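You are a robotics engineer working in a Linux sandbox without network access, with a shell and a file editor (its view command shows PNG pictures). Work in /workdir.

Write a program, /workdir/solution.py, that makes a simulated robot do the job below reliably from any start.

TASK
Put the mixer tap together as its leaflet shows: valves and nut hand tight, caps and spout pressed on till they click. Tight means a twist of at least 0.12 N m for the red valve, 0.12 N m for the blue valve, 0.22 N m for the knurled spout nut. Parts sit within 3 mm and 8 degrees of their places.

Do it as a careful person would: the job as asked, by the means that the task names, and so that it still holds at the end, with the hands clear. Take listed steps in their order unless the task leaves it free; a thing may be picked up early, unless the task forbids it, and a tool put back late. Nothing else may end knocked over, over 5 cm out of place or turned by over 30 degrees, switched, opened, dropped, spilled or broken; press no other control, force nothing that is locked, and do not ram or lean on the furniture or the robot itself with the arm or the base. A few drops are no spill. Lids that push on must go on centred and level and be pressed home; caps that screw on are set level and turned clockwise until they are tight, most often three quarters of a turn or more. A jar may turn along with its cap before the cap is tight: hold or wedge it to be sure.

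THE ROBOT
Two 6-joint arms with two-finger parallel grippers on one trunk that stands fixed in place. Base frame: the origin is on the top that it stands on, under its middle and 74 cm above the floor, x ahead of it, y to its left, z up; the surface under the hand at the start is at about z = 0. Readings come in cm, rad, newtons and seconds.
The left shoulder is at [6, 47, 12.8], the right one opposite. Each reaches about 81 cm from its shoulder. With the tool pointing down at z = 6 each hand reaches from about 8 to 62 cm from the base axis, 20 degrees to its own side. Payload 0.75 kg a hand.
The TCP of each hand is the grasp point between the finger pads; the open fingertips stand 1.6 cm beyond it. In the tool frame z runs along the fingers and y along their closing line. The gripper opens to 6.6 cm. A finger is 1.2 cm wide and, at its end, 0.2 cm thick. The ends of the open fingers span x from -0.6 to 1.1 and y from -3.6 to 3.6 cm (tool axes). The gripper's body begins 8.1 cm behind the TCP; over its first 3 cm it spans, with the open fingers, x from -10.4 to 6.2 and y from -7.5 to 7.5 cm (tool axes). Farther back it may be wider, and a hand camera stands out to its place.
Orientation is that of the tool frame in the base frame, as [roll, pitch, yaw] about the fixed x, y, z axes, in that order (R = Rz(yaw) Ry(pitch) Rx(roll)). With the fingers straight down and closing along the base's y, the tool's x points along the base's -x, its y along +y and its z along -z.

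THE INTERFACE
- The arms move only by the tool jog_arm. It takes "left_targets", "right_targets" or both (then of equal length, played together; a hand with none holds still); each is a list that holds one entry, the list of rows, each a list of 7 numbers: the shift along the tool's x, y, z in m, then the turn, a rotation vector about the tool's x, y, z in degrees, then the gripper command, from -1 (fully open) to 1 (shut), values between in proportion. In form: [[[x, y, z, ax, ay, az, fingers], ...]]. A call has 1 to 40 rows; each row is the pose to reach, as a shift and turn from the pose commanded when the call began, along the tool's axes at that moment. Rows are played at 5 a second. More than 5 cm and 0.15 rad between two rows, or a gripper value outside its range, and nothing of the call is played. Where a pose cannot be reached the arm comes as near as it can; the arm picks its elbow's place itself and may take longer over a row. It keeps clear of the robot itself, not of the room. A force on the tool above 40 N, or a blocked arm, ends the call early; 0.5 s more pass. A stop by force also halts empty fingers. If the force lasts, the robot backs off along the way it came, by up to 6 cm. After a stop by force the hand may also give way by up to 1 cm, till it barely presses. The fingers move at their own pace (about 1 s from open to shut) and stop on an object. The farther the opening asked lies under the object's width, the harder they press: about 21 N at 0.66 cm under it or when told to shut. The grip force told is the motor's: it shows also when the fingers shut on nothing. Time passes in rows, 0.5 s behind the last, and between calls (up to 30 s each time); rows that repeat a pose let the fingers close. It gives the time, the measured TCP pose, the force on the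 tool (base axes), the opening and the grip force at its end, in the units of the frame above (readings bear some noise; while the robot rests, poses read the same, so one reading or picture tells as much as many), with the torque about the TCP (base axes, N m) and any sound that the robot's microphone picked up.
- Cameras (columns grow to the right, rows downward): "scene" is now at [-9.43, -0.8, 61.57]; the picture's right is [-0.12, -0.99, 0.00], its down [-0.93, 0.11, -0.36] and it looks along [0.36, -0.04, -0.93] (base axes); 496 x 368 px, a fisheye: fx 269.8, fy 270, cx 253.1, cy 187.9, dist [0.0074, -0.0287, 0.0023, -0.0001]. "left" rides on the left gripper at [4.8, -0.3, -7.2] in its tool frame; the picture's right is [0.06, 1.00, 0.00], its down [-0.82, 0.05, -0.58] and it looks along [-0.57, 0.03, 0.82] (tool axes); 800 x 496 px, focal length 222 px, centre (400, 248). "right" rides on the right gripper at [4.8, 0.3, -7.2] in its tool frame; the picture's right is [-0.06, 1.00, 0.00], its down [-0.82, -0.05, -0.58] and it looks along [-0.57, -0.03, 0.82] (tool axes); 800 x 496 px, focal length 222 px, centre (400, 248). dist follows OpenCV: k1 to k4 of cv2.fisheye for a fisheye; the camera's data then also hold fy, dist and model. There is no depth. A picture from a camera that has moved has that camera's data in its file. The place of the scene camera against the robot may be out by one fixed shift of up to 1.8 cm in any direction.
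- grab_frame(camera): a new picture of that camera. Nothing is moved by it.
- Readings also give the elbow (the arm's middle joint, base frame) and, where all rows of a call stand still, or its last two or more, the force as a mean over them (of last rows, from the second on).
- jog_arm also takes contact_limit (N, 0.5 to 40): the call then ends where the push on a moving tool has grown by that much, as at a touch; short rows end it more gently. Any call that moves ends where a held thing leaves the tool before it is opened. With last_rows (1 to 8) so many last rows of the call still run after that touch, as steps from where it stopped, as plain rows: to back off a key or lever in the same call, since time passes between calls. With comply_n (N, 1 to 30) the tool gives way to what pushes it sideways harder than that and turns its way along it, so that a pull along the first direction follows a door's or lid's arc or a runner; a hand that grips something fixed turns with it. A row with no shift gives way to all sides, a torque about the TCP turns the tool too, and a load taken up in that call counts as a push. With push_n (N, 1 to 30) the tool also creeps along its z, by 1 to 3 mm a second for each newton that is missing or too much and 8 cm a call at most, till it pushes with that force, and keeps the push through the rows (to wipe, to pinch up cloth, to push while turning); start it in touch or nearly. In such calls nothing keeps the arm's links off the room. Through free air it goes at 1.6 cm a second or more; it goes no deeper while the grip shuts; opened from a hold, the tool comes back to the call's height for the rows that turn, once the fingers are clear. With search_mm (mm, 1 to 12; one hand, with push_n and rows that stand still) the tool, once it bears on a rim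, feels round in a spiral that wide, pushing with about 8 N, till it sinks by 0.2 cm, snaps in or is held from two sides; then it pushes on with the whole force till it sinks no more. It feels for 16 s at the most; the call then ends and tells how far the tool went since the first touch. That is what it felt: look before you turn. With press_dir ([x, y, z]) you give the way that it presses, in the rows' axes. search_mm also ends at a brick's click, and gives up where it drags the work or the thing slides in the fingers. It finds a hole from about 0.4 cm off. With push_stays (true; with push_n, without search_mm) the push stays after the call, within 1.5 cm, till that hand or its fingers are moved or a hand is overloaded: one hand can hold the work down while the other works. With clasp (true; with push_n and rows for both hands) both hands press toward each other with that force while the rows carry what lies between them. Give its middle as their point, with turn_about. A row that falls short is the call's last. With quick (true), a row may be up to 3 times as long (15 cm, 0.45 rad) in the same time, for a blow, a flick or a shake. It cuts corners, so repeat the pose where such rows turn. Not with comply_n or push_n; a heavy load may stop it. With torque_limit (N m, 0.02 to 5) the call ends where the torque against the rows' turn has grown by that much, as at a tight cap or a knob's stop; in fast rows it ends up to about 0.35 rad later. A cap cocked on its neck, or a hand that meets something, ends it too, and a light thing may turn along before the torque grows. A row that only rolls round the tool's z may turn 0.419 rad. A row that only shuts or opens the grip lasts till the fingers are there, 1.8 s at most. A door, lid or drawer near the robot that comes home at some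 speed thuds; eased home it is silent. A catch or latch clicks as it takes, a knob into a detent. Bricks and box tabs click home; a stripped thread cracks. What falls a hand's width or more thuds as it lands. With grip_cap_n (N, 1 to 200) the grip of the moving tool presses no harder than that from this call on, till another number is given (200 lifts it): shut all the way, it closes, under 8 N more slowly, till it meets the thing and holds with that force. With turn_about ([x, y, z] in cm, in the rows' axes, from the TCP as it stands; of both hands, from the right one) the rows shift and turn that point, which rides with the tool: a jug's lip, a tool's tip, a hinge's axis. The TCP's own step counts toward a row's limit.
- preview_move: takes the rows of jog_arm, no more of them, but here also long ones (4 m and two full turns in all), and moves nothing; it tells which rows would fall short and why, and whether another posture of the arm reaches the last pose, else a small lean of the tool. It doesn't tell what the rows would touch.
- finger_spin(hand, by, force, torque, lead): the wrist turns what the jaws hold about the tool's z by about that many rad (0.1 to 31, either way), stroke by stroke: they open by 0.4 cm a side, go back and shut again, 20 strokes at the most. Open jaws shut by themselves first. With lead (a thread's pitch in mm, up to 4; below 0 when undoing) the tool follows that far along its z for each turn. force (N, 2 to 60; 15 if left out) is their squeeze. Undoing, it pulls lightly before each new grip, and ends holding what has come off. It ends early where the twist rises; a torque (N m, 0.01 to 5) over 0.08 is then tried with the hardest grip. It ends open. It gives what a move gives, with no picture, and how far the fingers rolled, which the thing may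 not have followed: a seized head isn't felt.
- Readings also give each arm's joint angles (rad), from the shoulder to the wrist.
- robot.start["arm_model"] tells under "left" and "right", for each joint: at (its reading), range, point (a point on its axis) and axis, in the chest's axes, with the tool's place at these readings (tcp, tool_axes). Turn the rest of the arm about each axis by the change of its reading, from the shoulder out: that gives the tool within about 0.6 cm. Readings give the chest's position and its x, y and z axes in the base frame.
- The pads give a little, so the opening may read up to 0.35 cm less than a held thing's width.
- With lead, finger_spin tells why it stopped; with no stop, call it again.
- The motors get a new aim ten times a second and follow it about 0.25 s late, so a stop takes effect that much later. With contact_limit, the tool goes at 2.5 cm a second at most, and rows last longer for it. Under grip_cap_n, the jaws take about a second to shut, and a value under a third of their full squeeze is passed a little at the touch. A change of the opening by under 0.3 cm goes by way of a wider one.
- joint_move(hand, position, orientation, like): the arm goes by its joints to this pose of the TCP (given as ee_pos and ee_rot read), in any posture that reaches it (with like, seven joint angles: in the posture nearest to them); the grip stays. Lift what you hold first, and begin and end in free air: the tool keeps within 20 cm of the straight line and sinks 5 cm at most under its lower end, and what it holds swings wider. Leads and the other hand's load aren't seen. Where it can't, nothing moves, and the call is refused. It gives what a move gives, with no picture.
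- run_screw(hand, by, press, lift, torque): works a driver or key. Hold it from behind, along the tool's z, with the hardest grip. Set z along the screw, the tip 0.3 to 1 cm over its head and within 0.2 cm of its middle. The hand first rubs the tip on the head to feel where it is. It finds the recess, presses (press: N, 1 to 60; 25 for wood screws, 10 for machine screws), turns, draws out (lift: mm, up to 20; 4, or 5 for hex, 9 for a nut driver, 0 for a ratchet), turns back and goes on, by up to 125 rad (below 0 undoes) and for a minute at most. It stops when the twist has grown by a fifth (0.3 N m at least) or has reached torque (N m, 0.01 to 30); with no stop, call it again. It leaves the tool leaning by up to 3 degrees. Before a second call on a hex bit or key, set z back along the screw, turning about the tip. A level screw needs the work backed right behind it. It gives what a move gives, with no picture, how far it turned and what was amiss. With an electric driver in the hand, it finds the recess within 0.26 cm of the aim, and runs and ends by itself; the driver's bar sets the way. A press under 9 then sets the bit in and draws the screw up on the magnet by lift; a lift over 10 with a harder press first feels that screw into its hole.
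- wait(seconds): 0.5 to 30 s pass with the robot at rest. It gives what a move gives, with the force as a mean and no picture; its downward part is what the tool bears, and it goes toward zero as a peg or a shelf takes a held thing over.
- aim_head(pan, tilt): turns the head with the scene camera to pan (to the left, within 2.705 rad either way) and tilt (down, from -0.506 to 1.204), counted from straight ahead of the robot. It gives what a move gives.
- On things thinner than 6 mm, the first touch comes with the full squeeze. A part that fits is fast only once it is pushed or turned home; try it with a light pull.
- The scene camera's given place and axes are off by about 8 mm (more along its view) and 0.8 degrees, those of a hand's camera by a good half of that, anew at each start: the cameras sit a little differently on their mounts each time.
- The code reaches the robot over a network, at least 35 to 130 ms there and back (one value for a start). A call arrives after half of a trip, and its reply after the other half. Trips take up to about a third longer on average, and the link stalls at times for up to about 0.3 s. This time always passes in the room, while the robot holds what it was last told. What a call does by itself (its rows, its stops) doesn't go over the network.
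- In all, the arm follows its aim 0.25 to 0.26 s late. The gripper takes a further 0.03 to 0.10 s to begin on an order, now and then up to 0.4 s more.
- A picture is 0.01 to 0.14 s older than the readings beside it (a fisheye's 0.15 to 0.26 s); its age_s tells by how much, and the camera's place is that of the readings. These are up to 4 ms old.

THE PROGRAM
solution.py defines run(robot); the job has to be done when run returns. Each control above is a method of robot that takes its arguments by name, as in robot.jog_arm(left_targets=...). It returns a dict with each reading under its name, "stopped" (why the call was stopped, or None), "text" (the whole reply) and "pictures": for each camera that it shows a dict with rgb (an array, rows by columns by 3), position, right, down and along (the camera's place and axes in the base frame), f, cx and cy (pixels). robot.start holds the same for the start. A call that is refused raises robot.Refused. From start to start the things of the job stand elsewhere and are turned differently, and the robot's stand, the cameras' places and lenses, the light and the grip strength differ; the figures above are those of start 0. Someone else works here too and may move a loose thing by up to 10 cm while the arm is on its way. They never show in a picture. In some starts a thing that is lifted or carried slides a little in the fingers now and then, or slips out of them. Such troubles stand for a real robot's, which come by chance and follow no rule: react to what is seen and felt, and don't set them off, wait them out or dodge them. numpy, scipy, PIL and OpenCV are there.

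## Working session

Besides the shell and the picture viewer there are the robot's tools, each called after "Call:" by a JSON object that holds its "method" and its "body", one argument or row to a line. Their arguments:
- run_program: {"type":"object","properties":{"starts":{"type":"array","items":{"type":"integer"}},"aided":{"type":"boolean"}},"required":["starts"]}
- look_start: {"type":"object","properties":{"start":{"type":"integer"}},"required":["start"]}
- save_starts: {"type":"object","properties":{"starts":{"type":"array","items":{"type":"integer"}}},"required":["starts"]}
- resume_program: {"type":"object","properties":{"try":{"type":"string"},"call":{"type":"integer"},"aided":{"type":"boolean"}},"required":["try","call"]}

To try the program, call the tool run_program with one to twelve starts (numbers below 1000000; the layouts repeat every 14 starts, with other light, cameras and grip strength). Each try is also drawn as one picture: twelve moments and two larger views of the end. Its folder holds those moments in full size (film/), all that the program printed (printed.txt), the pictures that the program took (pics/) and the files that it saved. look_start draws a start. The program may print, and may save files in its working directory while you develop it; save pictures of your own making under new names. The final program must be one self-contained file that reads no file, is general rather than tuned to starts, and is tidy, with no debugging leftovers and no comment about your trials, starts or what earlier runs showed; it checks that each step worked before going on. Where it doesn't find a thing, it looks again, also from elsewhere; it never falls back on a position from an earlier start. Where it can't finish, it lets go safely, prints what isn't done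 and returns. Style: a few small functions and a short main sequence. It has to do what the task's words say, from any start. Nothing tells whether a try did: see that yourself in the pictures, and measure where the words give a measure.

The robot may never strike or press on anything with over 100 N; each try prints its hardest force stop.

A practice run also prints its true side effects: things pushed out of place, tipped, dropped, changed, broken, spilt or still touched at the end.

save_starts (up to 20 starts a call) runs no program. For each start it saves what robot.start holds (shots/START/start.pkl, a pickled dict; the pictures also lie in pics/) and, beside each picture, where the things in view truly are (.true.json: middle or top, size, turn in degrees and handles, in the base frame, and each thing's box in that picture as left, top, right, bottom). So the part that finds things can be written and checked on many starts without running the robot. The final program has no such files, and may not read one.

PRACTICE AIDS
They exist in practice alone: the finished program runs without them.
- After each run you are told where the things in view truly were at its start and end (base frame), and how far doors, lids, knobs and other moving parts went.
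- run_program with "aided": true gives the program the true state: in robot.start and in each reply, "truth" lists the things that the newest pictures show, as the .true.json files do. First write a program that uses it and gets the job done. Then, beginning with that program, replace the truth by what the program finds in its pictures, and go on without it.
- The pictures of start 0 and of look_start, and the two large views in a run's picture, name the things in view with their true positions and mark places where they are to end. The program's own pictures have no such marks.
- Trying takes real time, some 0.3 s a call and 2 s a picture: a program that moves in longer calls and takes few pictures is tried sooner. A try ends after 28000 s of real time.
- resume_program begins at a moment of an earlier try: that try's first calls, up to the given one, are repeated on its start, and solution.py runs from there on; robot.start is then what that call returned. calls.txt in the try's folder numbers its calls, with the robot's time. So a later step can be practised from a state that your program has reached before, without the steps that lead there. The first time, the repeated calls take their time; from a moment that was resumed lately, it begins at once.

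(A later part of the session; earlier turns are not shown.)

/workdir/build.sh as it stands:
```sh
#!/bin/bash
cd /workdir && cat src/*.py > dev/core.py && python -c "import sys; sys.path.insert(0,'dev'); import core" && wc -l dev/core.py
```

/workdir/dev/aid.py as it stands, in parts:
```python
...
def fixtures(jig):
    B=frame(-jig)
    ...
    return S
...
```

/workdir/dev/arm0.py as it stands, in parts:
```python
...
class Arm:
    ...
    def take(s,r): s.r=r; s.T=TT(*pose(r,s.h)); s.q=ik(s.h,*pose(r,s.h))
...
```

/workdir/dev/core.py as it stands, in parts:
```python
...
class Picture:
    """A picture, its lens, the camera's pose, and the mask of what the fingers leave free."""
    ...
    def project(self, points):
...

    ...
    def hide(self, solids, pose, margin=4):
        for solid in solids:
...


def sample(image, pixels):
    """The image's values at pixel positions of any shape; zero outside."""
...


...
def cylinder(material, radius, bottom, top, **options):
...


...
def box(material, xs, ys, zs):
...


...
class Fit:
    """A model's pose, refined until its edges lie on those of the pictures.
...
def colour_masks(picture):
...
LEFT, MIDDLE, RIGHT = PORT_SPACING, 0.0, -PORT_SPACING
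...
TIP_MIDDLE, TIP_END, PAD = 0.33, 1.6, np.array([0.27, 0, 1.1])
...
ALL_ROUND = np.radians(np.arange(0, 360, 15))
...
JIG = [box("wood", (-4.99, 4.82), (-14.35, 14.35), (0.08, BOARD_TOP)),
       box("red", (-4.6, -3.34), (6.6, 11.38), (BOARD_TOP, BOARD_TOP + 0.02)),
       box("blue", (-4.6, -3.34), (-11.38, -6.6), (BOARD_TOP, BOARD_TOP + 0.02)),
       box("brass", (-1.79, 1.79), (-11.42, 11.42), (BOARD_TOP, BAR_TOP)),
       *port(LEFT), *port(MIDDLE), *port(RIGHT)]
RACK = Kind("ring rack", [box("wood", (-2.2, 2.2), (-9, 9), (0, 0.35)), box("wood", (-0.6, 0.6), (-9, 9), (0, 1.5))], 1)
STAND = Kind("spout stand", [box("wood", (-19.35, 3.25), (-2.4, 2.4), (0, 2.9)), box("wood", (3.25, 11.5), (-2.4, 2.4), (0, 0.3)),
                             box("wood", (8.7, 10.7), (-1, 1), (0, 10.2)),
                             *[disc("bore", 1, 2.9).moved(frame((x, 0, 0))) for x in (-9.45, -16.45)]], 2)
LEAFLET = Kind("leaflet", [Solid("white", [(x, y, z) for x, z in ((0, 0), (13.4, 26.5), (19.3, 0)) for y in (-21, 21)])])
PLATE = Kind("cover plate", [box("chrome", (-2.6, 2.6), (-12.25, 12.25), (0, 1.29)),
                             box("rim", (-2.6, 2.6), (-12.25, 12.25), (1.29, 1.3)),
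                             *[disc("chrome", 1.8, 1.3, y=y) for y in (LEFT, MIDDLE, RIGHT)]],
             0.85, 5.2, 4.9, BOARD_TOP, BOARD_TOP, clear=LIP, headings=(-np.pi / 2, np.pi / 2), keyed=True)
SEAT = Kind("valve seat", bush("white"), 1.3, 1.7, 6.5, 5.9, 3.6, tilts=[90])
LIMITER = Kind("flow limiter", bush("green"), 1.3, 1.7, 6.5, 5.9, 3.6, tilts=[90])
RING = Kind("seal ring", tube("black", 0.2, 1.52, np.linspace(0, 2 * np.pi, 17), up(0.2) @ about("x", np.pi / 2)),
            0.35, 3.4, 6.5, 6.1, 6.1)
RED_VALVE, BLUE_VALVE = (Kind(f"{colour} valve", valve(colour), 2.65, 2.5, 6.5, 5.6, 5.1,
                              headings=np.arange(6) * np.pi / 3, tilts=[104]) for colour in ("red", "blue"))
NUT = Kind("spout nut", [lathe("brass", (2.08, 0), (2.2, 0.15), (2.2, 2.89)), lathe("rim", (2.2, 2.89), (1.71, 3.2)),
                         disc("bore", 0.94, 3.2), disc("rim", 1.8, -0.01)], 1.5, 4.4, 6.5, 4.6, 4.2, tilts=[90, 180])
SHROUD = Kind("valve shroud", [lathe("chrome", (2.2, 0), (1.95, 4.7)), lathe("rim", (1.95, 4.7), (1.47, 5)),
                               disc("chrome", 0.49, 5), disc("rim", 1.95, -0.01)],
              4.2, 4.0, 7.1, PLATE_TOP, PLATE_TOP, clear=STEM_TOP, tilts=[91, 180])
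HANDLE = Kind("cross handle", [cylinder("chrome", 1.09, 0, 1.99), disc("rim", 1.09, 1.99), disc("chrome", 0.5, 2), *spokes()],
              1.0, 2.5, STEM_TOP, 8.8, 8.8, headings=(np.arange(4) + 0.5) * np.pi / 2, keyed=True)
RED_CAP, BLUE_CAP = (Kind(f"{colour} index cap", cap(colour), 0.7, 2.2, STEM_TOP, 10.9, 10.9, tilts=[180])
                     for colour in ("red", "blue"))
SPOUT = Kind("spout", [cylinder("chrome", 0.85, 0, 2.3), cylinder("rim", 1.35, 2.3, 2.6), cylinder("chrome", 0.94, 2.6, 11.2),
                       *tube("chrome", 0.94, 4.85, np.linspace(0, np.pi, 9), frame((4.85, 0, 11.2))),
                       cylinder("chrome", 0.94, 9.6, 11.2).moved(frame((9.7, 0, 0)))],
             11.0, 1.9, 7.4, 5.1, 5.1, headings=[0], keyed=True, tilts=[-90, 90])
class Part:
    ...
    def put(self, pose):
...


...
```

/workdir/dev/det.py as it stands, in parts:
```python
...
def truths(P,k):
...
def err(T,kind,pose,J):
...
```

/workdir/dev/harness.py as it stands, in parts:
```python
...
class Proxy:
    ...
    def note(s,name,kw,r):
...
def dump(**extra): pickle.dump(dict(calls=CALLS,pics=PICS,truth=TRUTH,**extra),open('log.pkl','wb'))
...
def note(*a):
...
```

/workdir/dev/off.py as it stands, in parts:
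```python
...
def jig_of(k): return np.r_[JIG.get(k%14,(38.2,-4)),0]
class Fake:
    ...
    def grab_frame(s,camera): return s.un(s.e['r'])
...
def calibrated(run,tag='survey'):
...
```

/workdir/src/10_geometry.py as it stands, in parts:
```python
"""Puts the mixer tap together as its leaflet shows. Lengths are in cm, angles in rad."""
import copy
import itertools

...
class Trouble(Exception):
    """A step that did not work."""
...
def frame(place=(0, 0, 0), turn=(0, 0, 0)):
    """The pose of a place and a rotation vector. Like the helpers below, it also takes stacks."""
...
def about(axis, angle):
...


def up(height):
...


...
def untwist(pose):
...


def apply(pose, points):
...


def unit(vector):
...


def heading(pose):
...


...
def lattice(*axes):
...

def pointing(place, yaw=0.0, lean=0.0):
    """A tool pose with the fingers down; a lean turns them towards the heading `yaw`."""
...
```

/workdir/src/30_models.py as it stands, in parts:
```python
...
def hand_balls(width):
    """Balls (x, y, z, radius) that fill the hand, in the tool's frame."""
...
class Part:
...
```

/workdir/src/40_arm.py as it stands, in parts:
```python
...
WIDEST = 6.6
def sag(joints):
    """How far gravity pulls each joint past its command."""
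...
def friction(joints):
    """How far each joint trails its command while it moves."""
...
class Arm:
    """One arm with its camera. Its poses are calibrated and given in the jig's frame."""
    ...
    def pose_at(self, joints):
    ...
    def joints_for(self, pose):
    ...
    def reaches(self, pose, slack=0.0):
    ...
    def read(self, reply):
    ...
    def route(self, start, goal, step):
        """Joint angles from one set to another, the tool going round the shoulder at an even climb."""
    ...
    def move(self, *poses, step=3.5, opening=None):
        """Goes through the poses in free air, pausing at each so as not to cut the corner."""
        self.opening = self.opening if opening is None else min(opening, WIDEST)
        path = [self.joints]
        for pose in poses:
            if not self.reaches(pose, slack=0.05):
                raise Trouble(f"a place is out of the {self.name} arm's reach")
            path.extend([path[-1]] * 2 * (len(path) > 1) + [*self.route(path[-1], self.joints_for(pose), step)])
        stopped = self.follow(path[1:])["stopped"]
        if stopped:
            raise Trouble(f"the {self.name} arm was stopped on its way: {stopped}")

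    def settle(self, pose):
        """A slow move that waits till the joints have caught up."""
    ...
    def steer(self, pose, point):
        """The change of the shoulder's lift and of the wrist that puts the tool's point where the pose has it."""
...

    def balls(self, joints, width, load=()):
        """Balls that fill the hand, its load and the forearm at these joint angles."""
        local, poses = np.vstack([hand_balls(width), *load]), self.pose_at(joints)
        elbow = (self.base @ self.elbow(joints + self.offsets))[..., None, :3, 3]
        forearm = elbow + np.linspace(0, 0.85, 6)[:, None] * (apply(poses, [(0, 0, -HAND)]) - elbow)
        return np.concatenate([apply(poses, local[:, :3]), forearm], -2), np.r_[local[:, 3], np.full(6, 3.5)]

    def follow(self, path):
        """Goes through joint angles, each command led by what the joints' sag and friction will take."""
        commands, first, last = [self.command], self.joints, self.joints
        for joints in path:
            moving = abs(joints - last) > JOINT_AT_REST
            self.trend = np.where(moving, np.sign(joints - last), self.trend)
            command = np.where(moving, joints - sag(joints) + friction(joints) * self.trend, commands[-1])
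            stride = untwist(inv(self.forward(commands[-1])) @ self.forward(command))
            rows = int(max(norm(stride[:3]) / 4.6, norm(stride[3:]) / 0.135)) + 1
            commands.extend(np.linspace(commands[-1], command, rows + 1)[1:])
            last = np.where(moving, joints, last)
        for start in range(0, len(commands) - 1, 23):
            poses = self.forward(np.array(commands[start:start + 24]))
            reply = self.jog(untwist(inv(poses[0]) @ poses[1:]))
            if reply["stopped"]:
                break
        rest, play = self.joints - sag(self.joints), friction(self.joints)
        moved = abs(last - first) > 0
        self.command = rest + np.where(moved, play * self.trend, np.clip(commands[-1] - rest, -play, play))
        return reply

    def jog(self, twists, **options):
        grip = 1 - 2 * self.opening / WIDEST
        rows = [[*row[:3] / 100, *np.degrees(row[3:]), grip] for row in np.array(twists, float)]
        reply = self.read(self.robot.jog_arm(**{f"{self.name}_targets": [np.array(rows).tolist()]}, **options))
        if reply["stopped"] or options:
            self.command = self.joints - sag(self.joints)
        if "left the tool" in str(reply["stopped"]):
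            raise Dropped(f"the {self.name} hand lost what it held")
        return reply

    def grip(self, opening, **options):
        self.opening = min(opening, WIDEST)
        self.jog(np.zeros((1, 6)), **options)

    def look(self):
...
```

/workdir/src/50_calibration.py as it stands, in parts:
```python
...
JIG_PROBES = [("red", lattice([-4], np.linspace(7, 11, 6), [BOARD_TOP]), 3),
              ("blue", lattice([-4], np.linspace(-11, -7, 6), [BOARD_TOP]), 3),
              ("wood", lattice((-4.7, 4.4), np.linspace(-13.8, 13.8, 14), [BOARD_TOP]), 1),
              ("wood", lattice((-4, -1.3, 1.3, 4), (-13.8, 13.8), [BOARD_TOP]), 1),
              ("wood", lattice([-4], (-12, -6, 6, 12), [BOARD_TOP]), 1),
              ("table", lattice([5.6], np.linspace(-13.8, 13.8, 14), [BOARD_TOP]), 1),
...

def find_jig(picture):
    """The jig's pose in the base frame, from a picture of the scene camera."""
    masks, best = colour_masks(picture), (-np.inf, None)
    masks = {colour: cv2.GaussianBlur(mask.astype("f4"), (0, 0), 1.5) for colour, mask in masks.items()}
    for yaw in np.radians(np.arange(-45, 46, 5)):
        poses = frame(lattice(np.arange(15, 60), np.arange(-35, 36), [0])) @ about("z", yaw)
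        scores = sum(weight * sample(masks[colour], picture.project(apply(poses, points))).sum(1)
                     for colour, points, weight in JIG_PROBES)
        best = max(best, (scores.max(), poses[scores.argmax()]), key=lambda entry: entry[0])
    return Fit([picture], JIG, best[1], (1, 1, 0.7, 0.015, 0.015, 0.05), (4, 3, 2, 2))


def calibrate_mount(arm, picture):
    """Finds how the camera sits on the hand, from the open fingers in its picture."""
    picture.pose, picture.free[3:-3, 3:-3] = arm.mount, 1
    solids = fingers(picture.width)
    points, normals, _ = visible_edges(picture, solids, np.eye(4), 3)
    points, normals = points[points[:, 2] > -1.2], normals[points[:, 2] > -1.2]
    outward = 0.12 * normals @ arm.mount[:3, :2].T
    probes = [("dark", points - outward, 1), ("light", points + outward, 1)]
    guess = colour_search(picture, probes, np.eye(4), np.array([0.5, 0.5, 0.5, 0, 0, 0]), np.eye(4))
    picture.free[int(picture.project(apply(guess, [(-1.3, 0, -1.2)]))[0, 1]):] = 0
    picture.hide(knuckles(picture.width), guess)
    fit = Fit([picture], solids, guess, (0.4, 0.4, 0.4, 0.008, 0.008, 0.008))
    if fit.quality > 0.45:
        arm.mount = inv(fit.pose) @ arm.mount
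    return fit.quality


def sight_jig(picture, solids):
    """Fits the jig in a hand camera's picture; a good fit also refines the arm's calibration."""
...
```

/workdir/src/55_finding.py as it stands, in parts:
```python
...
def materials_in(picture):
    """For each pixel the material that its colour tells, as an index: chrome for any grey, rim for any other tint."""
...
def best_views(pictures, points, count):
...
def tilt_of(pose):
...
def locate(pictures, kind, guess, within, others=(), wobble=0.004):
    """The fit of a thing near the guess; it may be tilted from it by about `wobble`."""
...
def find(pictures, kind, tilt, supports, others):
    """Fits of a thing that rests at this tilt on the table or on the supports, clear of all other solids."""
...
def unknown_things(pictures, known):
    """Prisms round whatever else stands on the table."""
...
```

```bash
cd /workdir; python - <<'E'
s=open('src/40_arm.py').read()
s=s.replace('''        if reply["stopped"] or options:
            self.command = self.joints - sag(self.joints)
''','''        rest, play = self.joints - sag(self.joints), friction(self.joints) * ("push_n" not in options)
        self.command = rest + np.clip(self.command - rest, -play, play)
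''')
s=s.replace('''            reply = self.jog(untwist(inv(poses[0]) @ poses[1:]))
            if reply["stopped"]:
                break
        rest, play = self.joints - sag(self.joints), friction(self.joints)
        moved = abs(last - first) > 0
        self.command = rest + np.where(moved, play * self.trend, np.clip(commands[-1] - rest, -play, play))
        return reply
''','''            stopped = self.jog(untwist(inv(poses[0]) @ poses[1:]))["stopped"]
            if stopped:
                self.command = self.joints - sag(self.joints)
                return stopped
        self.command = np.where(last != first, self.joints - sag(self.joints) + friction(self.joints) * self.trend, self.command)
        return None
''')
s=s.replace('''        """Goes through joint angles, each command led by what the joints' sag and friction will take."""''','''        """Goes through joint angles, each command led by what sag and friction will take; tells why it stopped."""''')
s=s.replace('''self.follow(path[1:])["stopped"]''','''self.follow(path[1:])''')
s=s.replace('''    def grip(self, opening, **options):
        self.opening = min(opening, WIDEST)
        self.jog(np.zeros((1, 6)), **options)
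''','''    def grip(self, opening):
        self.opening = min(opening, WIDEST)
        self.jog(np.zeros((1, 6)))

    def press(self, force, **options):
        """Pushes straight down, whichever way the hand leans."""
        self.jog(np.zeros((8, 6)), push_n=force, press_dir=(-self.pose[2, :3]).tolist(), **options)
''')
s=s.replace('''    def balls(self''','''    def hop(self, pose, point, beyond):
        """Brings the tool's point down onto its place in the pose, and a little beyond.

        The joints stick, so the last stretch is left to the shoulder, with a trim by the wrist.
        """
        goal = self.joints_for(pose)
        down = np.eye(6)[1] / norm((inv(self.base) @ pose)[:2, 3] - self.shoulder[:2])
        self.settle(self.pose_at(goal - 1.4 * down))
        self.settle(self.pose_at(goal - 0.6 * down))
        end = self.joints + self.steer(pose, point) * (1, 1, 1, 0.6, 0.6, 0.6) + beyond * down
        self.follow([*np.linspace(self.joints, end, 4)[1:], end])

    def balls(self''')
open('src/40_arm.py','w').write(s)
E
cat > src/60_planning.py <<'E'

# ---------------------------------------------------------------- planning

TABLE = box("table", (-200, 200), (-200, 200), (-5, 0))
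LEANS, STEEP_LEANS = np.radians((0, 10, 18, 26, -10, -20)), np.radians((-34, -22, 0, 30, 44, 54))


def clearance(solids, centres, radii, far=4.0):
    """How far each ball is from the nearest solid, up to `far`."""
    flat, gaps = centres.reshape(-1, 3), np.broadcast_to(far + radii, centres.shape[:-1]).flatten()
    for solid in solids:
        near = np.flatnonzero(norm(flat - solid.middle, axis=1) < solid.radius + gaps)
        gaps[near] = np.minimum(gaps[near], (flat[near] @ solid.planes[:, :3].T + solid.planes[:, 3]).max(1))
    return gaps.reshape(centres.shape[:-1]) - radii


def crowding(arm, poses, width, solids):
    """A cost for each pose, which grows as the hand nears the solids or the table."""
    centres, radii = arm.balls(arm.joints_for(poses), width)
    gaps = clearance(solids, centres, radii, far=2.0)
    gaps = np.minimum(gaps, np.where(radii > 1, centres[..., 2] - radii - 0.3, 2))
    return (0.1 * np.maximum(1.5 - gaps, 0) ** 2 + 10 * np.maximum(0.2 - gaps, 0)).sum(-1)


def lookout(pose, rise, aside=2.5):
    """A pose above and ahead of the given one, from which the fingers do not hide its place."""
    return frame(unit(pose[..., :3, 0] * (1, 1, 0)) * -aside + (0, 0, rise)) @ pose


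def awkwardness(arm, tools, width, rise, solids):
    """A cost for coming down into each of these tool poses from `rise` above it; infinite out of reach."""
    joints = arm.joints_for(tools)
    costs = 0.1 * joints[:, 5] ** 2 + 0.1 / np.maximum(joints[:, 2] - 0.4, 0.01) ** 2
    fine = arm.reaches(tools) & arm.reaches(up(rise + 0.5) @ tools) & arm.reaches(lookout(tools, rise))
    if fine.any():
        costs[fine] += crowding(arm, tools[fine], width, solids) + crowding(arm, lookout(tools[fine], rise), WIDEST, solids)
    return np.where(fine, costs, np.inf)


def rise_over(part, tool):
    """How far a hand that grips the part has to rise to be clear of it."""
    top = max(solid.points[:, 2].max() for solid in part.solids)
    return min(top - apply(tool, [PAD])[0, 2], 6.2) + 1.7


def grips(part):
    """Groups of tool poses that take the part; those of one group hold it alike."""
    kind, axis = part.kind, part.pose[:3, 2]
    point = apply(part.pose, [(0, 0, kind.grip if part.upright else kind.waist)])[0]
    if part.upright:
        yaws = heading(part.pose) + (np.array([0, np.pi]) if kind is RING and point[2] > 1.6 else kind.headings)
        return [pointing(point, yaws, lean) @ frame(-PAD) for lean in LEANS if kind is not RING or abs(lean) < 0.2]
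    point[2] = max(point[2], 0.85)
    groups = [ALL_ROUND] if axis[2] < -0.85 else np.arctan2(axis[1], axis[0]) + np.array([[0], [np.pi]])
    return [pointing(point, yaws, lean) @ frame(-PAD) for lean in STEEP_LEANS for yaws in groups]


def onto_tap(kind, place):
    """The ways in which a part may go onto the tap: its poses, their costs and the rise from which it comes."""
    spins = kind.headings - kind.headings[0] if kind.keyed else ALL_ROUND
    return lambda hold: (place @ about("z", spins), 0, kind.clear - kind.seat + 1.8)


def onto_table(kind, spot):
    """The ways in which a part may be put on the table: as upright as the hand can turn it, with little drop."""
    def ways(hold):
        leans = np.radians(np.arange(-60, 91, 6))
        turned = pointing((0, 0, 0), 0, leans) @ hold
        if hold[2, 2] < -0.85:
            return spot @ about("z", ALL_ROUND), 0, 2
        turned[:, :3, 3] = -apply(turned, kind.points).mean(1) + turned[:, :3, 3]
        turned[:, 2, 3] -= apply(turned, kind.points)[..., 2].min(1)
        balls = hand_balls(kind.width)
        drops = np.maximum((balls[:, 3] + 0.7 * (balls[:, 3] > 1) - apply(turned @ inv(hold), balls[:, :3])[..., 2]).max(1), 0)
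        turned[:, 2, 3] += drops
        costs = (tilt_of(turned) / (0.15 if kind.height > 6 else 0.45)) ** 2 + drops
        best = np.argsort(costs)[:3]
        return (spot @ about("z", ALL_ROUND)[:, None] @ turned[best]).reshape(-1, 4, 4), np.tile(costs[best], len(ALL_ROUND)), 2
    return ways


Leg = collections.namedtuple("Leg", "cost arm hold goal")


def best_leg(bench, part, ways):
    """The best way for one arm to take a part and bring it to a goal; the hold is the part's pose in the tool's frame."""
    solids, width, legs = bench.obstacles(part), part.kind.opening, [Leg(np.inf, None, None, None)]
    for arm, tools in itertools.product(bench.arms, grips(part)):
        taking = awkwardness(arm, tools, width, rise_over(part, tools[0]) + 1, solids)
        if taking.min() < np.inf:
            hold = inv(tools[taking.argmin()]) @ part.pose
            goals, costs, rise = ways(hold)
            costs = costs + awkwardness(arm, goals @ inv(hold), width, rise, solids)
            leaning = tilt_of(about("x", np.pi) @ tools[0]) ** 2 * (15 if part.upright else 2)
            legs.append(Leg(taking.min() + costs.min() + leaning, arm, hold, goals[costs.argmin()]))
    return min(legs, key=lambda leg: leg.cost)


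def free_spot(bench, part, shared=False):
    """An open place on the table, not far from the part; a shared one lies in reach of both arms."""
    spots = lattice(np.arange(-27, -6), np.arange(-36, 37), [0])
    room = clearance(bench.obstacles(part), spots + (0, 0, 0.3), 0.0, far=part.kind.radius + (5 if part.upright else 9))
    spans = np.array([norm(spots[:, :2] - apply(arm.base, [arm.shoulder])[0, :2], axis=1) for arm in bench.arms])
    nearest = norm(part.pose[:2, 3] - [apply(arm.base, [arm.shoulder])[0, :2] for arm in bench.arms], axis=1).argmin()
    stretch = np.maximum(abs((spans.max(0) if shared else spans[nearest]) - 42) - 11, 0)
    return frame(spots[np.argmax(room - 0.4 * stretch - 0.02 * norm(spots - part.pose[:3, 3], axis=1))])


def raised(arm, pose, height):
    """The pose lifted to that height, and drawn towards the shoulder as far as the arm's reach demands."""
    inward = unit((apply(arm.base, [arm.shoulder])[0] - pose[:3, 3]) * (1, 1, 0))
    shifts = np.r_[np.arange(0, 15, 0.5), -np.arange(0, 15, 0.5)]
    poses = frame(shifts[:, None] * inward + (0, 0, max(height - pose[2, 3], 0))) @ pose
    fine = arm.reaches(poses)
    return poses[fine.argmax()] if fine.any() else pose


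def travel(bench, arm, goal, held=None, hold=None, opening=None):
    """Moves the hand to the goal, over everything that is in its way."""
    for other in bench.arms:
        if other is not arm and not other.parked:
            park(bench, other)
    solids, routes = [TABLE, *bench.obstacles(held)], []
    load = [np.column_stack([apply(hold, held.kind.balls[:, :3]), held.kind.balls[:, 3]])] if held else ()
    width = arm.width if held else max(arm.width, opening or arm.opening)
    for height in max(arm.pose[2, 3], goal[2, 3]) + np.arange(0, 24, 2):
        corners = [raised(arm, arm.pose, height), raised(arm, goal, height)]
        path = np.vstack([arm.joints_for(corners[0]), arm.route(*arm.joints_for(np.array(corners)), 2.0)])
        gap = clearance(solids, *arm.balls(path, width, load)).min()
        routes.append((min(gap, 1.8) - 0.02 * height, corners))
        if gap > 1.8:
            break
    arm.parked = False
    stops = [arm.pose, *max(routes, key=lambda route: route[0])[1], goal]
    arm.move(*[pose for pose, last in zip(stops[1:-1], stops) if min(norm(pose - last), norm(pose - goal)) > 0.2], goal, opening=opening)


def park(bench, arm):
    arm.parked = True
    travel(bench, arm, arm.base @ pointing((25, 38 * arm.side, 28), -0.4 * arm.side), opening=WIDEST)
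    arm.parked = True
E
cat > src/65_bench.py <<'E'

# ---------------------------------------------------------------- the bench and what is on it

# Views for the left hand, mirrored for the right one: x, y, z, and yaw and lean in degrees.
TABLE_VIEWS = [(30, 38, 25, 0, 0), (42, 32, 24, 0, 12), (39, 17, 23, -20, 15), (31, 16, 23, -90, 0), (27, 13, 22, 0, 0),
               (18, 15, 22, -5, -5), (19, 17, 22, -90, 0), (13, 23, 22, -150, 0), (15, 29, 23, 0, 0), (27, 30, 24, 80, 0)]
JIG_VIEWS = [(-7, 4, 15, 0, 5), (-3, 9, 14, -80, -5), (0, 12, 14, -130, 0), (-8, 12, 14, -35, 20), (-4, 6, 16, 40, -5),
             (-3, 3, 12, -30, -8)]
ALL_PARTS = [PLATE, SPOUT, RED_VALVE, BLUE_VALVE, RED_CAP, BLUE_CAP, LIMITER, NUT, *[RING] * 3, *[HANDLE] * 2, *[SHROUD] * 2, *[SEAT] * 2]


def view_pose(arm, x, y, z, yaw, lean):
    return pointing((x, y * arm.side, z), np.radians(yaw) * arm.side, np.radians(lean))


class Bench:
    """The two arms and all that is known of the things on the table, in the jig's frame."""

    def __init__(self, robot):
        self.robot, self.arms = robot, [Arm(robot, name) for name in ("left", "right")]
        self.parts, self.fixtures, self.clutter, self.robot_solids = [], {}, [], []

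    def obstacles(self, without=None):
        others = [*self.fixtures.values(), *(part for part in self.parts if part is not without)]
        return [*JIG, *self.robot_solids, *self.clutter, *(hull for thing in others for hull in thing.hulls)]

    def solids(self, without=None):
        others = [*self.fixtures.values(), *(part for part in self.parts if part is not without)]
        return [*JIG, *(solid for thing in others for solid in thing.solids)]

    def tap(self):
        return [*JIG, *(solid for part in self.parts if part.fitted and part.kind not in (SEAT, LIMITER) for solid in part.solids)]

    def missing(self):
        counts = collections.Counter(ALL_PARTS) - collections.Counter(part.kind for part in self.parts)
        return list(counts.elements())

    def lose(self, part):
        self.parts.remove(part)
        self.last_seen = part.pose[:3, 3]

    def set_up(self):
        """Finds the jig, calibrates both arms on it and takes stock of the table."""
        for arm in self.arms:
            arm.move(pointing((25, 38 * arm.side, 28), -0.4 * arm.side))
        base, pictures = inv(find_jig(self.robot)), []
        self.robot_solids = [solid.moved(base) for solid in (cylinder("black", 5.5, -1, 8), cylinder("black", 3, -1, 60))]
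        for arm in self.arms:
            arm.base = arm.first_base = base
            calibrate_mount(arm)
            poses = [*(base @ view_pose(arm, *view) for view in TABLE_VIEWS), *(view_pose(arm, *view) for view in JIG_VIEWS)]
            for index, pose in enumerate(poses):
                if index == len(TABLE_VIEWS):
                    arm.move(raised(arm, poses[index], 24))
                arm.move(raised(arm, pose, 0))
                pictures.append(arm.look())
                sight_jig(pictures[-1], JIG)
            if len(arm.jig_views) < 4:
                raise Trouble(f"the {arm.name} hand's camera does not find the jig")
            arm.move(raised(arm, arm.pose, 24), base @ pointing((25, 38 * arm.side, 28), -0.4 * arm.side))
        for picture in pictures:
            picture.pose = picture.arm.pose_at(picture.joints) @ picture.arm.mount
        self.take_stock(pictures, fallen=False)
        self.clutter = unknown_things(pictures, self.solids())

    def take_stock(self, pictures, fallen):
        """Forgets the loose parts that are no longer where they were, and looks for all that are missing."""
        for picture in pictures:
            picture.materials = materials_in(picture)
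        for kind in STAND, RACK, LEAFLET:
            if kind not in self.fixtures:
                fit = max(find(pictures, kind, 0, [], self.solids()), key=lambda fit: fit.quality)
                self.fixtures[kind] = Part(kind, frame(fit.pose[:3, 3] * (1, 1, 0)) @ about("z", heading(fit.pose)))
        self.parts = [part for part in self.parts if part.fitted or self.still_there(pictures, part)]
        for kind, count in collections.Counter(self.missing()).items():
            for fit in sorted(self.sightings(pictures, kind, fallen), key=lambda fit: -fit.quality):
                alone = all(norm((fit.pose - part.pose)[:3, 3]) > 1.5 for part in self.parts if part.kind is kind)
                if count and alone and fit.quality > 0.23:
                    note("found", kind.name, fit.quality, fit.pose[:3, 3], np.degrees(tilt_of(fit.pose))) if fallen else None
                    self.parts.append(Part(kind, fit.pose))
                    count -= 1

    def still_there(self, pictures, part):
        points = apply(part.pose, part.kind.balls[:, :3])
        views = [view for view in best_views(pictures, points, 4)
                 if sample(view.free, view.project(points)).all() and unit(view.pose[:3, 3] - points[0])[2] > 0.6]
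        return len(views) < 2 or locate(views, part.kind, part.pose, 0.4, self.solids(part)).quality > 0.17

    def sightings(self, pictures, kind, fallen):
        """Fits of a kind of part wherever it may rest."""
        supports = [*self.fixtures[RACK].solids] if kind is RING or fallen else []
        if kind.radius < 4 and (kind.colour != "chrome" or fallen):
            supports += [solid for part in self.parts if part.kind is PLATE for solid in part.solids]
        if kind.radius < 4 and fallen:
            supports += [*JIG[:4], *self.fixtures[STAND].solids[:2]]
        others = [solid for solid in (*self.solids(), *self.robot_solids, *self.clutter) if solid not in supports]
        tilts = [0] * (kind is not SPOUT) + [*kind.tilts] * fallen
        fits = [fit for tilt in tilts for fit in find(pictures, kind, tilt, supports, others)]
        if kind is SPOUT:
            home = self.fixtures[STAND].pose @ up(0.6)
            fits.append(locate(best_views(pictures, apply(home, kind.balls[:, :3]), 5), kind, home, 0.3, self.solids()))
        return fits

    def look_from(self, arm, poses):
        pictures = []
        for pose in poses:
            for height in pose[2, 3] + np.array([0, 4, 8]):
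                view = raised(arm, pose, height)
                if arm.reaches(view) and crowding(arm, view, WIDEST, self.obstacles()) < 0.05:
                    travel(self, arm, view, opening=WIDEST)
                    pictures.append(arm.look())
                    break
        return pictures

    def search(self):
        """Looks for the missing parts: round where one was seen last, then all over the table, from other places each time."""
        for attempt in range(3):
            if not self.missing():
                return
            shift = frame(self.random.uniform(-2, 2, 3) * (1, 1, 0))
            if attempt:
                pictures = [picture for arm in self.arms
                            for picture in self.look_from(arm, [shift @ arm.base @ view_pose(arm, *view) for view in TABLE_VIEWS])]
            else:
                arm = min(self.arms, key=lambda arm: norm(apply(arm.base, [arm.shoulder]) - self.last_seen))
                yaw = np.arctan2(*(self.last_seen - apply(arm.base, [arm.shoulder])[0])[1::-1])
                middle = shift @ frame((*self.last_seen[:2], 17)) @ about("z", yaw)
                views = [(7, 0, 0, 0, 10), (2, 8, 0, -50, 0), (-5, 5, 0, -20, 0), (-5, -5, 0, 20, 0), (2, -8, 0, 50, 0), (0, 0, 0, 0, -5)]
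                pictures = self.look_from(arm, [middle @ view_pose(arm, *view) for view in views])
            if pictures:
                self.take_stock(pictures, fallen=True)
E
python - <<'E'
s=open('/workdir/src/65_bench.py').read()
s=s.replace('''[], {}, [], []
''','''[], {}, [], []
        self.last_seen, self.random = np.array([-15.0, 0, 0]), np.random.default_rng(0)
''')
open('/workdir/src/65_bench.py','w').write(s)
s=open('/workdir/src/10_geometry.py').read()
s=s.replace("import copy\n","import collections\nimport copy\n")
open('/workdir/src/10_geometry.py','w').write(s)
s=open('/workdir/src/50_calibration.py').read()
a=s.index('def find_jig('); b=s.index('def calibrate_mount(')
s=s[:a]+'''def fit_jig(picture):
    masks, best = colour_masks(picture), (-np.inf, None)
    masks = {colour: cv2.GaussianBlur(mask.astype("f4"), (0, 0), 1.5) for colour, mask in masks.items()}
    for yaw in np.radians(np.arange(-45, 46, 5)):
        poses = frame(lattice(np.arange(15, 60), np.arange(-35, 36), [0])) @ about("z", yaw)
        scores = sum(weight * sample(masks[colour], picture.project(apply(poses, points))).sum(1)
                     for colour, points, weight in JIG_PROBES)
        best = max(best, (scores.max(), poses[scores.argmax()]), key=lambda entry: entry[0])
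    return Fit([picture], JIG, best[1], (1, 1, 0.7, 0.015, 0.015, 0.05), (4, 3, 2, 2))


def find_jig(robot):
    """The jig's pose in the base frame, as the scene camera sees it."""
    for pan, tilt in (0, 1.0), (-0.25, 0.85), (0.25, 1.1):
        robot.aim_head(pan=pan, tilt=tilt)
        fit = fit_jig(Picture(robot.grab_frame(camera="scene")["pictures"]["scene"]))
        note("jig", fit.quality, fit.pose[:3, 3])
        if fit.quality > 0.25:
            return frame(fit.pose[:3, 3] * (1, 1, 0)) @ about("z", heading(fit.pose))
    raise Trouble("the jig is not to be seen")


'''+s[b:]
s=s.replace('''def calibrate_mount(arm, picture):
    """Finds how the camera sits on the hand, from the open fingers in its picture."""
''','''def calibrate_mount(arm):
    """Finds how the camera sits on the hand, from the open fingers in its picture."""
    picture = arm.look()
''').replace('''        arm.mount = inv(fit.pose) @ arm.mount
    return fit.quality
''','''        arm.mount = inv(fit.pose) @ arm.mount
    note("mount", fit.quality)
''')
open('/workdir/src/50_calibration.py','w').write(s)
E
cat > src/70_handling.py <<'E'

# ---------------------------------------------------------------- handling

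def sight(bench, arm, part, tool_for):
    """Brings the open hand over a part, and finds the part from two places on the way."""
    pictures, rise = [], rise_over(part, tool_for(part.pose))
    travel(bench, arm, lookout(tool_for(part.pose), rise + 1), opening=WIDEST)
    for within in 1.0, 0.3:
        pictures.append(arm.look())
        wobble = 0.004 if part.pose[2, 2] > 0.999 else 0.06
        fit = locate(pictures, part.kind, part.pose, within, bench.solids(part), wobble)
        note("located", fit.quality, (fit.pose - part.pose)[:3, 3])
        if fit.quality < 0.2:
            bench.lose(part)
            raise Trouble(f"the {part.kind.name} is not where it was")
        part.put(fit.pose)
        arm.settle(up(rise) @ tool_for(part.pose))


def close_on(arm, kind, tool, depth=0.0):
    """Lowers the hand into the pose, shuts it and checks that it has the part."""
    arm.grip(kind.opening)
    if arm.settle(up(0.7) @ tool) or arm.settle(up(-depth) @ tool) or (arm.pose - tool)[2, 3] > 0.45:
        raise Trouble(f"the hand does not get down to the {kind.name}")
    arm.grip(0)
    if not -0.5 < arm.width - kind.width < 0.4:
        raise Trouble(f"the fingers missed the {kind.name}")


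def pick(bench, leg, part):
    """Takes the part and returns its pose in the tool's frame."""
    arm, kind = leg.arm, part.kind
    sight(bench, arm, part, lambda pose: pose @ inv(leg.hold))
    bench.in_hand = part
    close_on(arm, kind, part.pose @ inv(leg.hold), depth=0.3 * (kind is RING))
    hold = inv(arm.pose) @ part.pose
    hold[1, 3] = leg.hold[1, 3]
    if kind is RING:
        hold[2, 3] = leg.hold[2, 3]
    note("grip", arm.width, (hold - leg.hold)[:3, 3])
    arm.move(up(3.2 if kind is SPOUT else 2) @ arm.pose, step=1.5)
    return hold


def measure_hold(picture, kind, hold):
    """The hold as the hand's camera sees it."""
    tool = picture.arm.pose
    pivot = tool @ frame(PAD)
    fit = Fit([picture], kind.solids, tool @ hold, (0.2, 0.06, 0.15, 0.01, 0.04, 0.01), (8, 6, 4, 3, 2, 2), pivot=pivot)
    note("hold", fit.quality, fit.count, untwist(inv(pivot) @ fit.pose @ inv(tool @ hold) @ pivot) * (1, 1, 1, 57, 57, 57))
    return inv(tool) @ fit.pose


def let_go(bench, arm, part, pose):
    part.put(pose)
    arm.grip(arm.width + 1.2)
    bench.in_hand = None
    arm.move(raised(arm, arm.pose, arm.pose[2, 3] + rise_over(part, arm.pose) + 0.5), step=1.5)


def set_down(bench, arm, part, hold, goal):
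    travel(bench, arm, up(2) @ goal @ inv(hold), part, hold)
    hold = measure_hold(arm.look(), part.kind, hold)
    for height in 0.6, -0.15:
        arm.settle(up(height) @ goal @ inv(hold))
    middle = apply(arm.pose @ hold, part.kind.points).mean(0) * (1, 1, 0)
    let_go(bench, arm, part, frame(middle) @ about("z", heading(arm.pose @ hold)))
    if tilt_of(goal) > 0.6:
        bench.lose(part)
        raise Trouble(f"the {part.kind.name} has been turned over")


def shift_to_table(bench, part, shared=False):
    """Puts a part on an open place of the table, upright if the hand can turn it so."""
    leg = best_leg(bench, part, onto_table(part.kind, free_spot(bench, part, shared)))
    note("to table", leg.cost, *((leg.arm.name, leg.goal[:3, 3], np.degrees(tilt_of(leg.goal))) if leg.arm else ()))
    if leg.cost > 150:
        raise Trouble(f"no hand can get at the {part.kind.name}")
    set_down(bench, leg.arm, part, pick(bench, leg, part), leg.goal)
E
cat > src/80_assembly.py <<'E'

# ---------------------------------------------------------------- assembly

TRIES = [(0, 0), (0, 0), (0.1, 0), (-0.05, 0.09), (-0.05, -0.09), (-0.14, 0)]
TIGHT = {RED_VALVE: 0.3, BLUE_VALVE: 0.3, NUT: 0.42}
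CLICKING = RED_CAP, BLUE_CAP, SPOUT


def tap_error(bench, picture, place):
    """How far the tap lies from where the arm's calibration has it, as this picture shows."""
    pivot = frame(place[:3, 3])
    fit = Fit([picture], bench.tap(), np.eye(4), (0.3, 0.3, 0.2, 0.005, 0.005, 0.005), (8, 5, 3, 2, 2), pivot=pivot)
    note("tap", fit.quality, fit.count, untwist(inv(pivot) @ fit.pose @ pivot)[:3])
    return fit.pose if fit.quality > 0.2 else np.eye(4)


def aim(bench, arm, part, hold, goal):
    """Looks at the held part and at the tap, and returns the hold and the part's goal as the hand sees them."""
    kind = part.kind
    travel(bench, arm, lookout(goal @ inv(hold), kind.clear - kind.seat + 1.8), part, hold)
    picture = arm.look()
    hold = measure_hold(picture, kind, hold)
    picture.hide(kind.solids, arm.pose @ hold)
    return hold, tap_error(bench, picture, up(kind.entry - kind.seat) @ goal) @ goal


def lower(arm, kind, hold, goal):
    """Lowers a held part onto its place by short steps, and tries beside where it catches; tells whether it went in."""
    def tool_at(height, aside=(0, 0)):
        return frame((*aside, height - kind.seat)) @ goal @ inv(hold)

    def foot():
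        return (arm.pose @ hold - goal)[2, 3] + kind.seat

    level = kind.entry
    if kind.clear > kind.entry:
        arm.settle(tool_at(kind.clear + 1.2))
    for aside in TRIES:
        arm.hop(tool_at(level, aside), hold[:3, 3], 0.45)
        trace(arm, kind, "hop", (arm.pose @ hold - goal)[:2, 3], foot())
        while kind.inside < foot() < level - 0.25:
            level = foot()
            arm.settle(tool_at(max(level - 0.7, kind.inside - 0.5), (arm.pose @ hold - goal)[:2, 3] / 2))
            trace(arm, kind, "step", (arm.pose @ hold - goal)[:2, 3], foot())
        if kind is PLATE and foot() > kind.inside:
            arm.press(8, search_mm=3)
            trace(arm, kind, "search", (arm.pose @ hold - goal)[:2, 3], foot())
        if foot() < kind.inside:
            return True
        level = min(foot() + 0.1, kind.entry)
    return False


def click_home(arm, kind):
    for force in 5, 8, 11:
        if "snap" not in arm.sounds:
            arm.press(force)
            trace(arm, kind, "press", arm.sounds)
    return "snap" in arm.sounds


def insert(bench, leg, part, hold):
    """Puts the held part on its place; where it will not go in, it is put back on the table."""
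    arm, kind = leg.arm, part.kind
    for _ in range(3):
        hold, goal = aim(bench, arm, part, hold, leg.goal)
        arm.sounds = ""
        if not arm.reaches(up(kind.clear - kind.seat + 1.4) @ goal @ inv(hold)) or tilt_of(inv(leg.hold) @ hold) > 0.2:
            break
        if lower(arm, kind, hold, goal) and (kind not in CLICKING or click_home(arm, kind)):
            return let_go(bench, arm, part, leg.goal)
        arm.move(raised(arm, arm.pose, (goal @ inv(hold))[2, 3] + kind.clear - kind.seat + 1.5), step=1)
    spots = free_spot(bench, part) @ about("z", ALL_ROUND)
    costs = awkwardness(arm, spots @ inv(hold), kind.opening, 2, bench.obstacles(part))
    set_down(bench, arm, part, hold, spots[costs.argmin()])
    raise Trouble(f"the {kind.name} did not go in")


def inspect(bench, arm, part):
    """Looks at a part on the tap from above and from aside, and returns its fit."""
    kind, pictures, above = part.kind, [], arm.pose
    for aside in -2.5, 3:
        arm.move(raised(arm, lookout(above, 0.5, aside), 0))
        pictures.append(arm.look())
        pictures[-1].pose = inv(tap_error(bench, pictures[-1], part.pose)) @ pictures[-1].pose
    others = [] if kind in (SEAT, LIMITER) else bench.tap()
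    fits = [locate(pictures, kind, up(height - kind.seat) @ part.pose, 0.3, others, 0.05)
            for height in np.linspace(kind.seat, kind.entry, 3)]
    fit = max(fits, key=lambda fit: fit.quality)
    trace(arm, kind, "seen", np.array([fit.quality for fit in fits]), (fit.pose - part.pose)[:3, 3], np.degrees(tilt_of(fit.pose)), picture=pictures[-1])
    return fit


def roll(arm, angle, step, sink=0.0, **options):
    """Turns the hand about its own axis, clockwise for angles above zero; returns how far it went."""
    shares = np.linspace(0, 1, int(abs(angle) / step) + 2)[1:]
    before = arm.joints[5]
    for rows in np.array_split(shares, len(shares) // 38 + 1):
        done = abs(arm.joints[5] - before) / abs(angle) if rows[0] > shares[0] else 0
        if arm.jog(np.outer([*rows, rows[-1]] - np.float64(done), (0, 0, sink, 0, 0, angle)), **options)["stopped"]:
            break
    return abs(arm.joints[5] - before)


def screw(bench, part):
    """Turns a valve or the nut clockwise, stroke by stroke, until it holds against the twist asked for."""
    kind, stroke, turned = part.kind, 4 * np.pi / 3, 0.0
    holds = inv(pointing((0, 0, kind.grip + PAD[2]), kind.headings))
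    options = [(awkwardness(arm, part.pose @ inv(holds), kind.opening, 4, bench.obstacles(part))
                + 9 * abs(arm.joints_for(part.pose @ inv(holds))[:, 5] - arm.side * stroke / 2), arm) for arm in bench.arms]
    costs, arm = min(options, key=lambda option: option[0].min())
    hold = holds[costs.argmin()]
    sight(bench, arm, part, lambda pose: pose @ inv(hold))
    tool = part.pose @ inv(hold)
    for _ in range(9):
        close_on(arm, kind, tool)
        start = arm.joints[5]
        while abs(arm.joints[5] - start) < stroke - 0.1:
            roll(arm, stroke - abs(arm.joints[5] - start), 0.15, 0.15, torque_limit=TIGHT[kind] / 2)
            twists = [abs(arm.torque[2])]
            while 0.1 < twists[-1] < TIGHT[kind] and len(twists) < 6:
                roll(arm, 0.05, 0.03)
                twists.append(abs(arm.torque[2]))
            trace(arm, kind, "roll", turned + abs(arm.joints[5] - start), np.array(twists), arm.width, (arm.pose - tool)[:3, 3])
            if twists[-1] >= TIGHT[kind]:
                return let_go(bench, arm, part, frame((0, part.pose[1, 3], kind.seat)) @ about("z", heading(arm.pose @ hold)))
        turned += abs(arm.joints[5] - start)
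        arm.grip(kind.opening)
        roll(arm, -abs(arm.joints[5] - start), 0.35)
    raise Trouble(f"the {kind.name} does not get tight")


def put_on(bench, kind, place):
    """One try at one step of the leaflet."""
    bench.search()
    if kind is PLATE:
        for part in [part for part in bench.parts if part.kind is not RING and 1 < part.pose[2, 3] < 1.7]:
            shift_to_table(bench, part)
    choices = [(best_leg(bench, part, onto_tap(kind, place)), part) for part in bench.parts if part.kind is kind and not part.fitted]
    if not choices:
        raise Trouble(f"the {kind.name} is not to be found")
    leg, part = min(choices, key=lambda choice: (not choice[1].upright, choice[0].cost))
    note("LEG", leg.cost, leg.arm and leg.arm.name, part.pose[:3, 3], leg.arm and np.degrees(tilt_of(about("x", np.pi) @ leg.hold)))
    if kind is not SPOUT and (leg.cost > 60 or not part.upright):
        shift_to_table(bench, part, shared=part.upright)
        leg = best_leg(bench, part, onto_tap(kind, place))
    if leg.cost > 150:
        raise Trouble(f"no hand can bring the {kind.name} to the tap")
    insert(bench, leg, part, pick(bench, leg, part))
    inspect(bench, leg.arm, part)
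    if kind in TIGHT:
        part.put(up(0.5) @ part.pose)
        screw(bench, part)
    part.fitted = True


def recover(bench):
    """Frees the hands after a mishap."""
    for arm in bench.arms:
        if not arm.parked:
            arm.grip(arm.width + 1.2)
            if bench.in_hand in bench.parts:
                bench.lose(bench.in_hand)
                bench.last_seen, bench.in_hand = arm.pose[:3, 3], None
            arm.move(raised(arm, arm.pose, arm.pose[2, 3] + 6), step=1.5)


STEPS = [(PLATE, MIDDLE), (SEAT, LEFT), (SEAT, RIGHT), (LIMITER, MIDDLE), (RING, LEFT), (RING, MIDDLE), (RING, RIGHT),
         (RED_VALVE, LEFT), (BLUE_VALVE, RIGHT), (NUT, MIDDLE), (SHROUD, LEFT), (SHROUD, RIGHT), (HANDLE, LEFT), (HANDLE, RIGHT),
         (RED_CAP, LEFT), (BLUE_CAP, RIGHT), (SPOUT, MIDDLE)]
E
sed -i 's/self.last_seen, self.random = np.array(\[-15.0, 0, 0\]), np.random.default_rng(0)/self.in_hand, self.last_seen, self.random = None, np.array([-15.0, 0, 0]), np.random.default_rng(0)/' src/65_bench.py
./build.sh
cat > dev/offb.py <<'E'
"""offline: bench from the pictures of run 015"""
from det import *
import aid
C.note=lambda *a:print('  ',*[np.round(x,2) if isinstance(x,(float,np.ndarray)) else x for x in a])
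def bench(k,cache=True):
    f=f'/workdir/tmp/bench{k}.pkl'; P,A,L=calibrated(f'015_start{k}')
    b=Bench.__new__(Bench); b.arms=list(A.values()); b.parts,b.fixtures,b.clutter=[],{},[]; base=b.arms[0].first_base
    b.robot_solids=[s.moved(base) for s in (cylinder("black", 5.5, -1, 8), cylinder("black", 3, -1, 60))]; b.in_hand=None
    K={x.name:x for x in [*ALL_PARTS,STAND,RACK,LEAFLET]}
    if cache and os.path.exists(f):
        parts,fix,b.clutter=pickle.load(open(f,'rb')); b.parts=[Part(K[n],T) for n,T in parts]; b.fixtures={K[n]:Part(K[n],T) for n,T in fix}
    else:
        b.take_stock(P,False); b.clutter=unknown_things(P,b.solids())
        pickle.dump(([(p.kind.name,p.pose) for p in b.parts],[(p.kind.name,p.pose) for p in b.fixtures.values()],b.clutter),open(f,'wb'))
    return b,P
if __name__=='__main__':
  for k in map(int,sys.argv[1:]):
    t0=time.time(); b,P=bench(k,False); T=truths(P,k); J=jig_of(k)
    print(k,'%.0fs'%(time.time()-t0),'missing',[x.name for x in b.missing()],'err %.2f'%max(err(T,p.kind,p.pose,J) for p in b.parts),'clutter',len(b.clutter),[(*s.middle[:2].round().astype(int).tolist(),int(s.points[:,2].max())) for s in b.clutter if s.points[:,2].max()>3 or abs(s.middle[1])<36],flush=True)
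E
export OMP_NUM_THREADS=1 OPENBLAS_NUM_THREADS=1; python dev/offb.py 0 1 5 7 11 13 > tmp/o1 2>&1 & python dev/offb.py 2 3 6 8 12 > tmp/o2 2>&1; wait; cat tmp/o1 tmp/o2 | tr -d ' '
```

```text
1398 dev/core.py
076smissing[]err0.28clutter32[(-40,-21,3),(-32,5,3),(40,34,3),(40,-32,3),(-26,-39,6),(-40,-21,6),(-24,44,6),(-32,6,6),(1,43,6),(40,-35,6),(40,26,6),(42,-22,6),(-42,-19,9),(-25,44,9),(-40,-22,9),(-27,-39,9),(-33,5,9),(-28,6,9),(0,42,9),(40,-36,9),(40,25,9),(42,-22,9),(-25,44,13),(-34,5,13),(-24,-40,13),(0,43,13),(40,25,13)]
170smissing[]err42.39clutter41[(-40,-15,3),(-36,5,3),(16,-17,3),(39,35,3),(40,-31,3),(41,3,3),(-31,-37,6),(-40,-14,6),(-36,5,6),(-31,44,6),(-37,0,6),(-13,40,6),(-13,46,6),(1,42,6),(16,-17,6),(39,27,6),(40,-31,6),(41,4,6),(-31,-36,9),(-40,-14,9),(-37,6,9),(-30,44,9),(-37,0,9),(0,42,9),(16,-17,9),(39,26,9),(39,-26,9),(41,-14,9),(-40,-14,13),(-40,2,13),(-31,44,13),(-39,6,13),(-31,-39,13),(-37,-1,13),(-1,42,13),(16,-17,13)]
579smissing[]err0.09clutter34[(-36,5,3),(40,23,3),(40,-36,3),(41,-21,3),(-31,-40,6),(-36,4,6),(-29,44,6),(-13,40,6),(-13,46,6),(1,43,6),(10,-48,6),(40,20,6),(40,-45,6),(41,-38,6),(-39,-38,9),(-39,4,9),(-30,44,9),(-31,-40,9),(-34,3,9),(0,42,9),(10,-48,9),(40,21,9),(42,-2,9),(-39,3,13),(-31,44,13),(-30,-40,13),(0,42,13)]
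778smissing[]err0.22clutter42[(-41,-24,3),(-39,-7,3),(-33,10,3),(17,-16,3),(40,20,3),(40,-32,3),(-26,-37,6),(-41,-24,6),(-39,-9,6),(-28,47,6),(-32,11,6),(-13,40,6),(-13,46,6),(0,42,6),(17,-16,6),(40,26,6),(40,-32,6),(-26,-36,9),(-39,-9,9),(-27,48,9),(-34,11,9),(-28,10,9),(-16,-46,9),(-1,42,9),(17,-16,9),(40,22,9),(40,-29,9),(-39,-9,13),(-26,-34,13),(-27,47,13),(-34,10,13),(-16,-46,13),(0,43,13),(17,-16,13),(40,27,13),(42,-10,13)]
1168smissing[]err0.14clutter30[(-36,5,3),(39,32,3),(40,-33,3),(-29,-41,6),(-36,6,6),(-29,45,6),(-13,40,6),(-13,46,6),(1,43,6),(39,24,6),(40,-38,6),(41,-24,6),(-28,-41,9),(-37,6,9),(-27,46,9),(1,42,9),(1,49,9),(39,24,9),(41,-23,9),(-38,5,13),(-30,44,13),(-29,-41,13),(-35,-37,13),(0,42,13),(37,24,13)]
1366smissing[]err0.15clutter34[(-36,5,3),(16,-17,3),(18,-18,3),(38,17,3),(39,-34,3),(-28,-40,6),(-36,5,6),(-31,44,6),(-13,40,6),(-13,46,6),(1,42,6),(39,9,6),(38,42,6),(38,46,6),(39,-37,6),(-29,-41,9),(-38,6,9),(-30,45,9),(0,42,9),(39,-16,9),(38,-34,9),(39,30,9),(39,-28,9),(41,17,9),(-42,-36,13),(-40,5,13),(-31,45,13),(-30,-40,13),(-1,42,13)]
283smissing[]err34.06clutter33[(-26,-35,3),(-33,11,3),(38,12,3),(-27,-37,6),(-26,47,6),(-33,11,6),(-17,-50,6),(-13,40,6),(-13,46,6),(1,43,6),(39,1,6),(38,-45,6),(-27,-35,9),(-26,47,9),(-35,9,9),(-32,15,9),(-17,-50,9),(0,42,9),(38,7,9),(-27,-33,13),(-27,47,13),(-35,9,13),(-17,-50,13),(0,42,13),(38,27,13),(38,46,13),(40,-4,13),(40,40,13)]
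368smissing[]err0.17clutter38[(-41,-16,3),(-36,6,3),(16,-17,3),(39,31,3),(40,-23,3),(42,8,3),(-30,-39,6),(-41,-16,6),(-36,4,6),(-29,44,6),(-13,40,6),(-13,46,6),(2,42,6),(16,-17,6),(38,25,6),(38,40,6),(40,-28,6),(42,8,6),(-29,-39,9),(-41,-16,9),(-37,5,9),(-29,45,9),(1,42,9),(16,-17,9),(38,25,9),(40,-26,9),(-41,-16,13),(-38,5,13),(-30,44,13),(-30,-38,13),(0,42,13),(16,-17,13),(36,26,13)]
673smissing[]err0.22clutter29[(-33,4,3),(40,34,3),(-24,-40,6),(-25,45,6),(-33,6,6),(-13,40,6),(-13,46,6),(1,42,6),(40,-40,6),(40,21,6),(-25,-40,9),(-28,45,9),(-33,6,9),(1,42,9),(40,-46,9),(39,-37,9),(40,21,9),(-27,44,13),(-34,6,13),(-36,-36,13),(-25,-39,13),(-1,42,13),(40,21,13)]
870smissing[]err41.65clutter34[(-36,5,3),(17,-18,3),(30,26,3),(39,33,3),(40,-33,3),(-31,-39,6),(-37,6,6),(-31,45,6),(-37,0,6),(-13,40,6),(-13,46,6),(2,43,6),(17,-18,6),(40,-38,6),(38,-24,6),(39,26,6),(-30,-38,9),(-39,5,9),(-31,45,9),(-37,0,9),(-34,8,9),(0,42,9),(39,26,9),(40,-30,9),(-41,1,13),(-32,44,13),(-38,6,13),(-31,-39,13),(0,42,13)]
1274smissing[]err0.14clutter37[(-41,-17,3),(-36,5,3),(-36,0,3),(-24,17,3),(-10,26,3),(40,0,3),(-31,-39,6),(-41,-17,6),(-36,5,6),(-28,44,6),(-13,40,6),(-13,46,6),(2,43,6),(39,23,6),(40,-41,6),(40,-7,6),(-29,-39,9),(-41,-17,9),(-39,5,9),(-31,44,9),(-36,10,9),(1,42,9),(39,22,9),(40,-29,9),(40,-3,9),(41,-14,9),(-41,-17,13),(-39,4,13),(-32,44,13),(-30,-39,13),(0,43,13)]
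```

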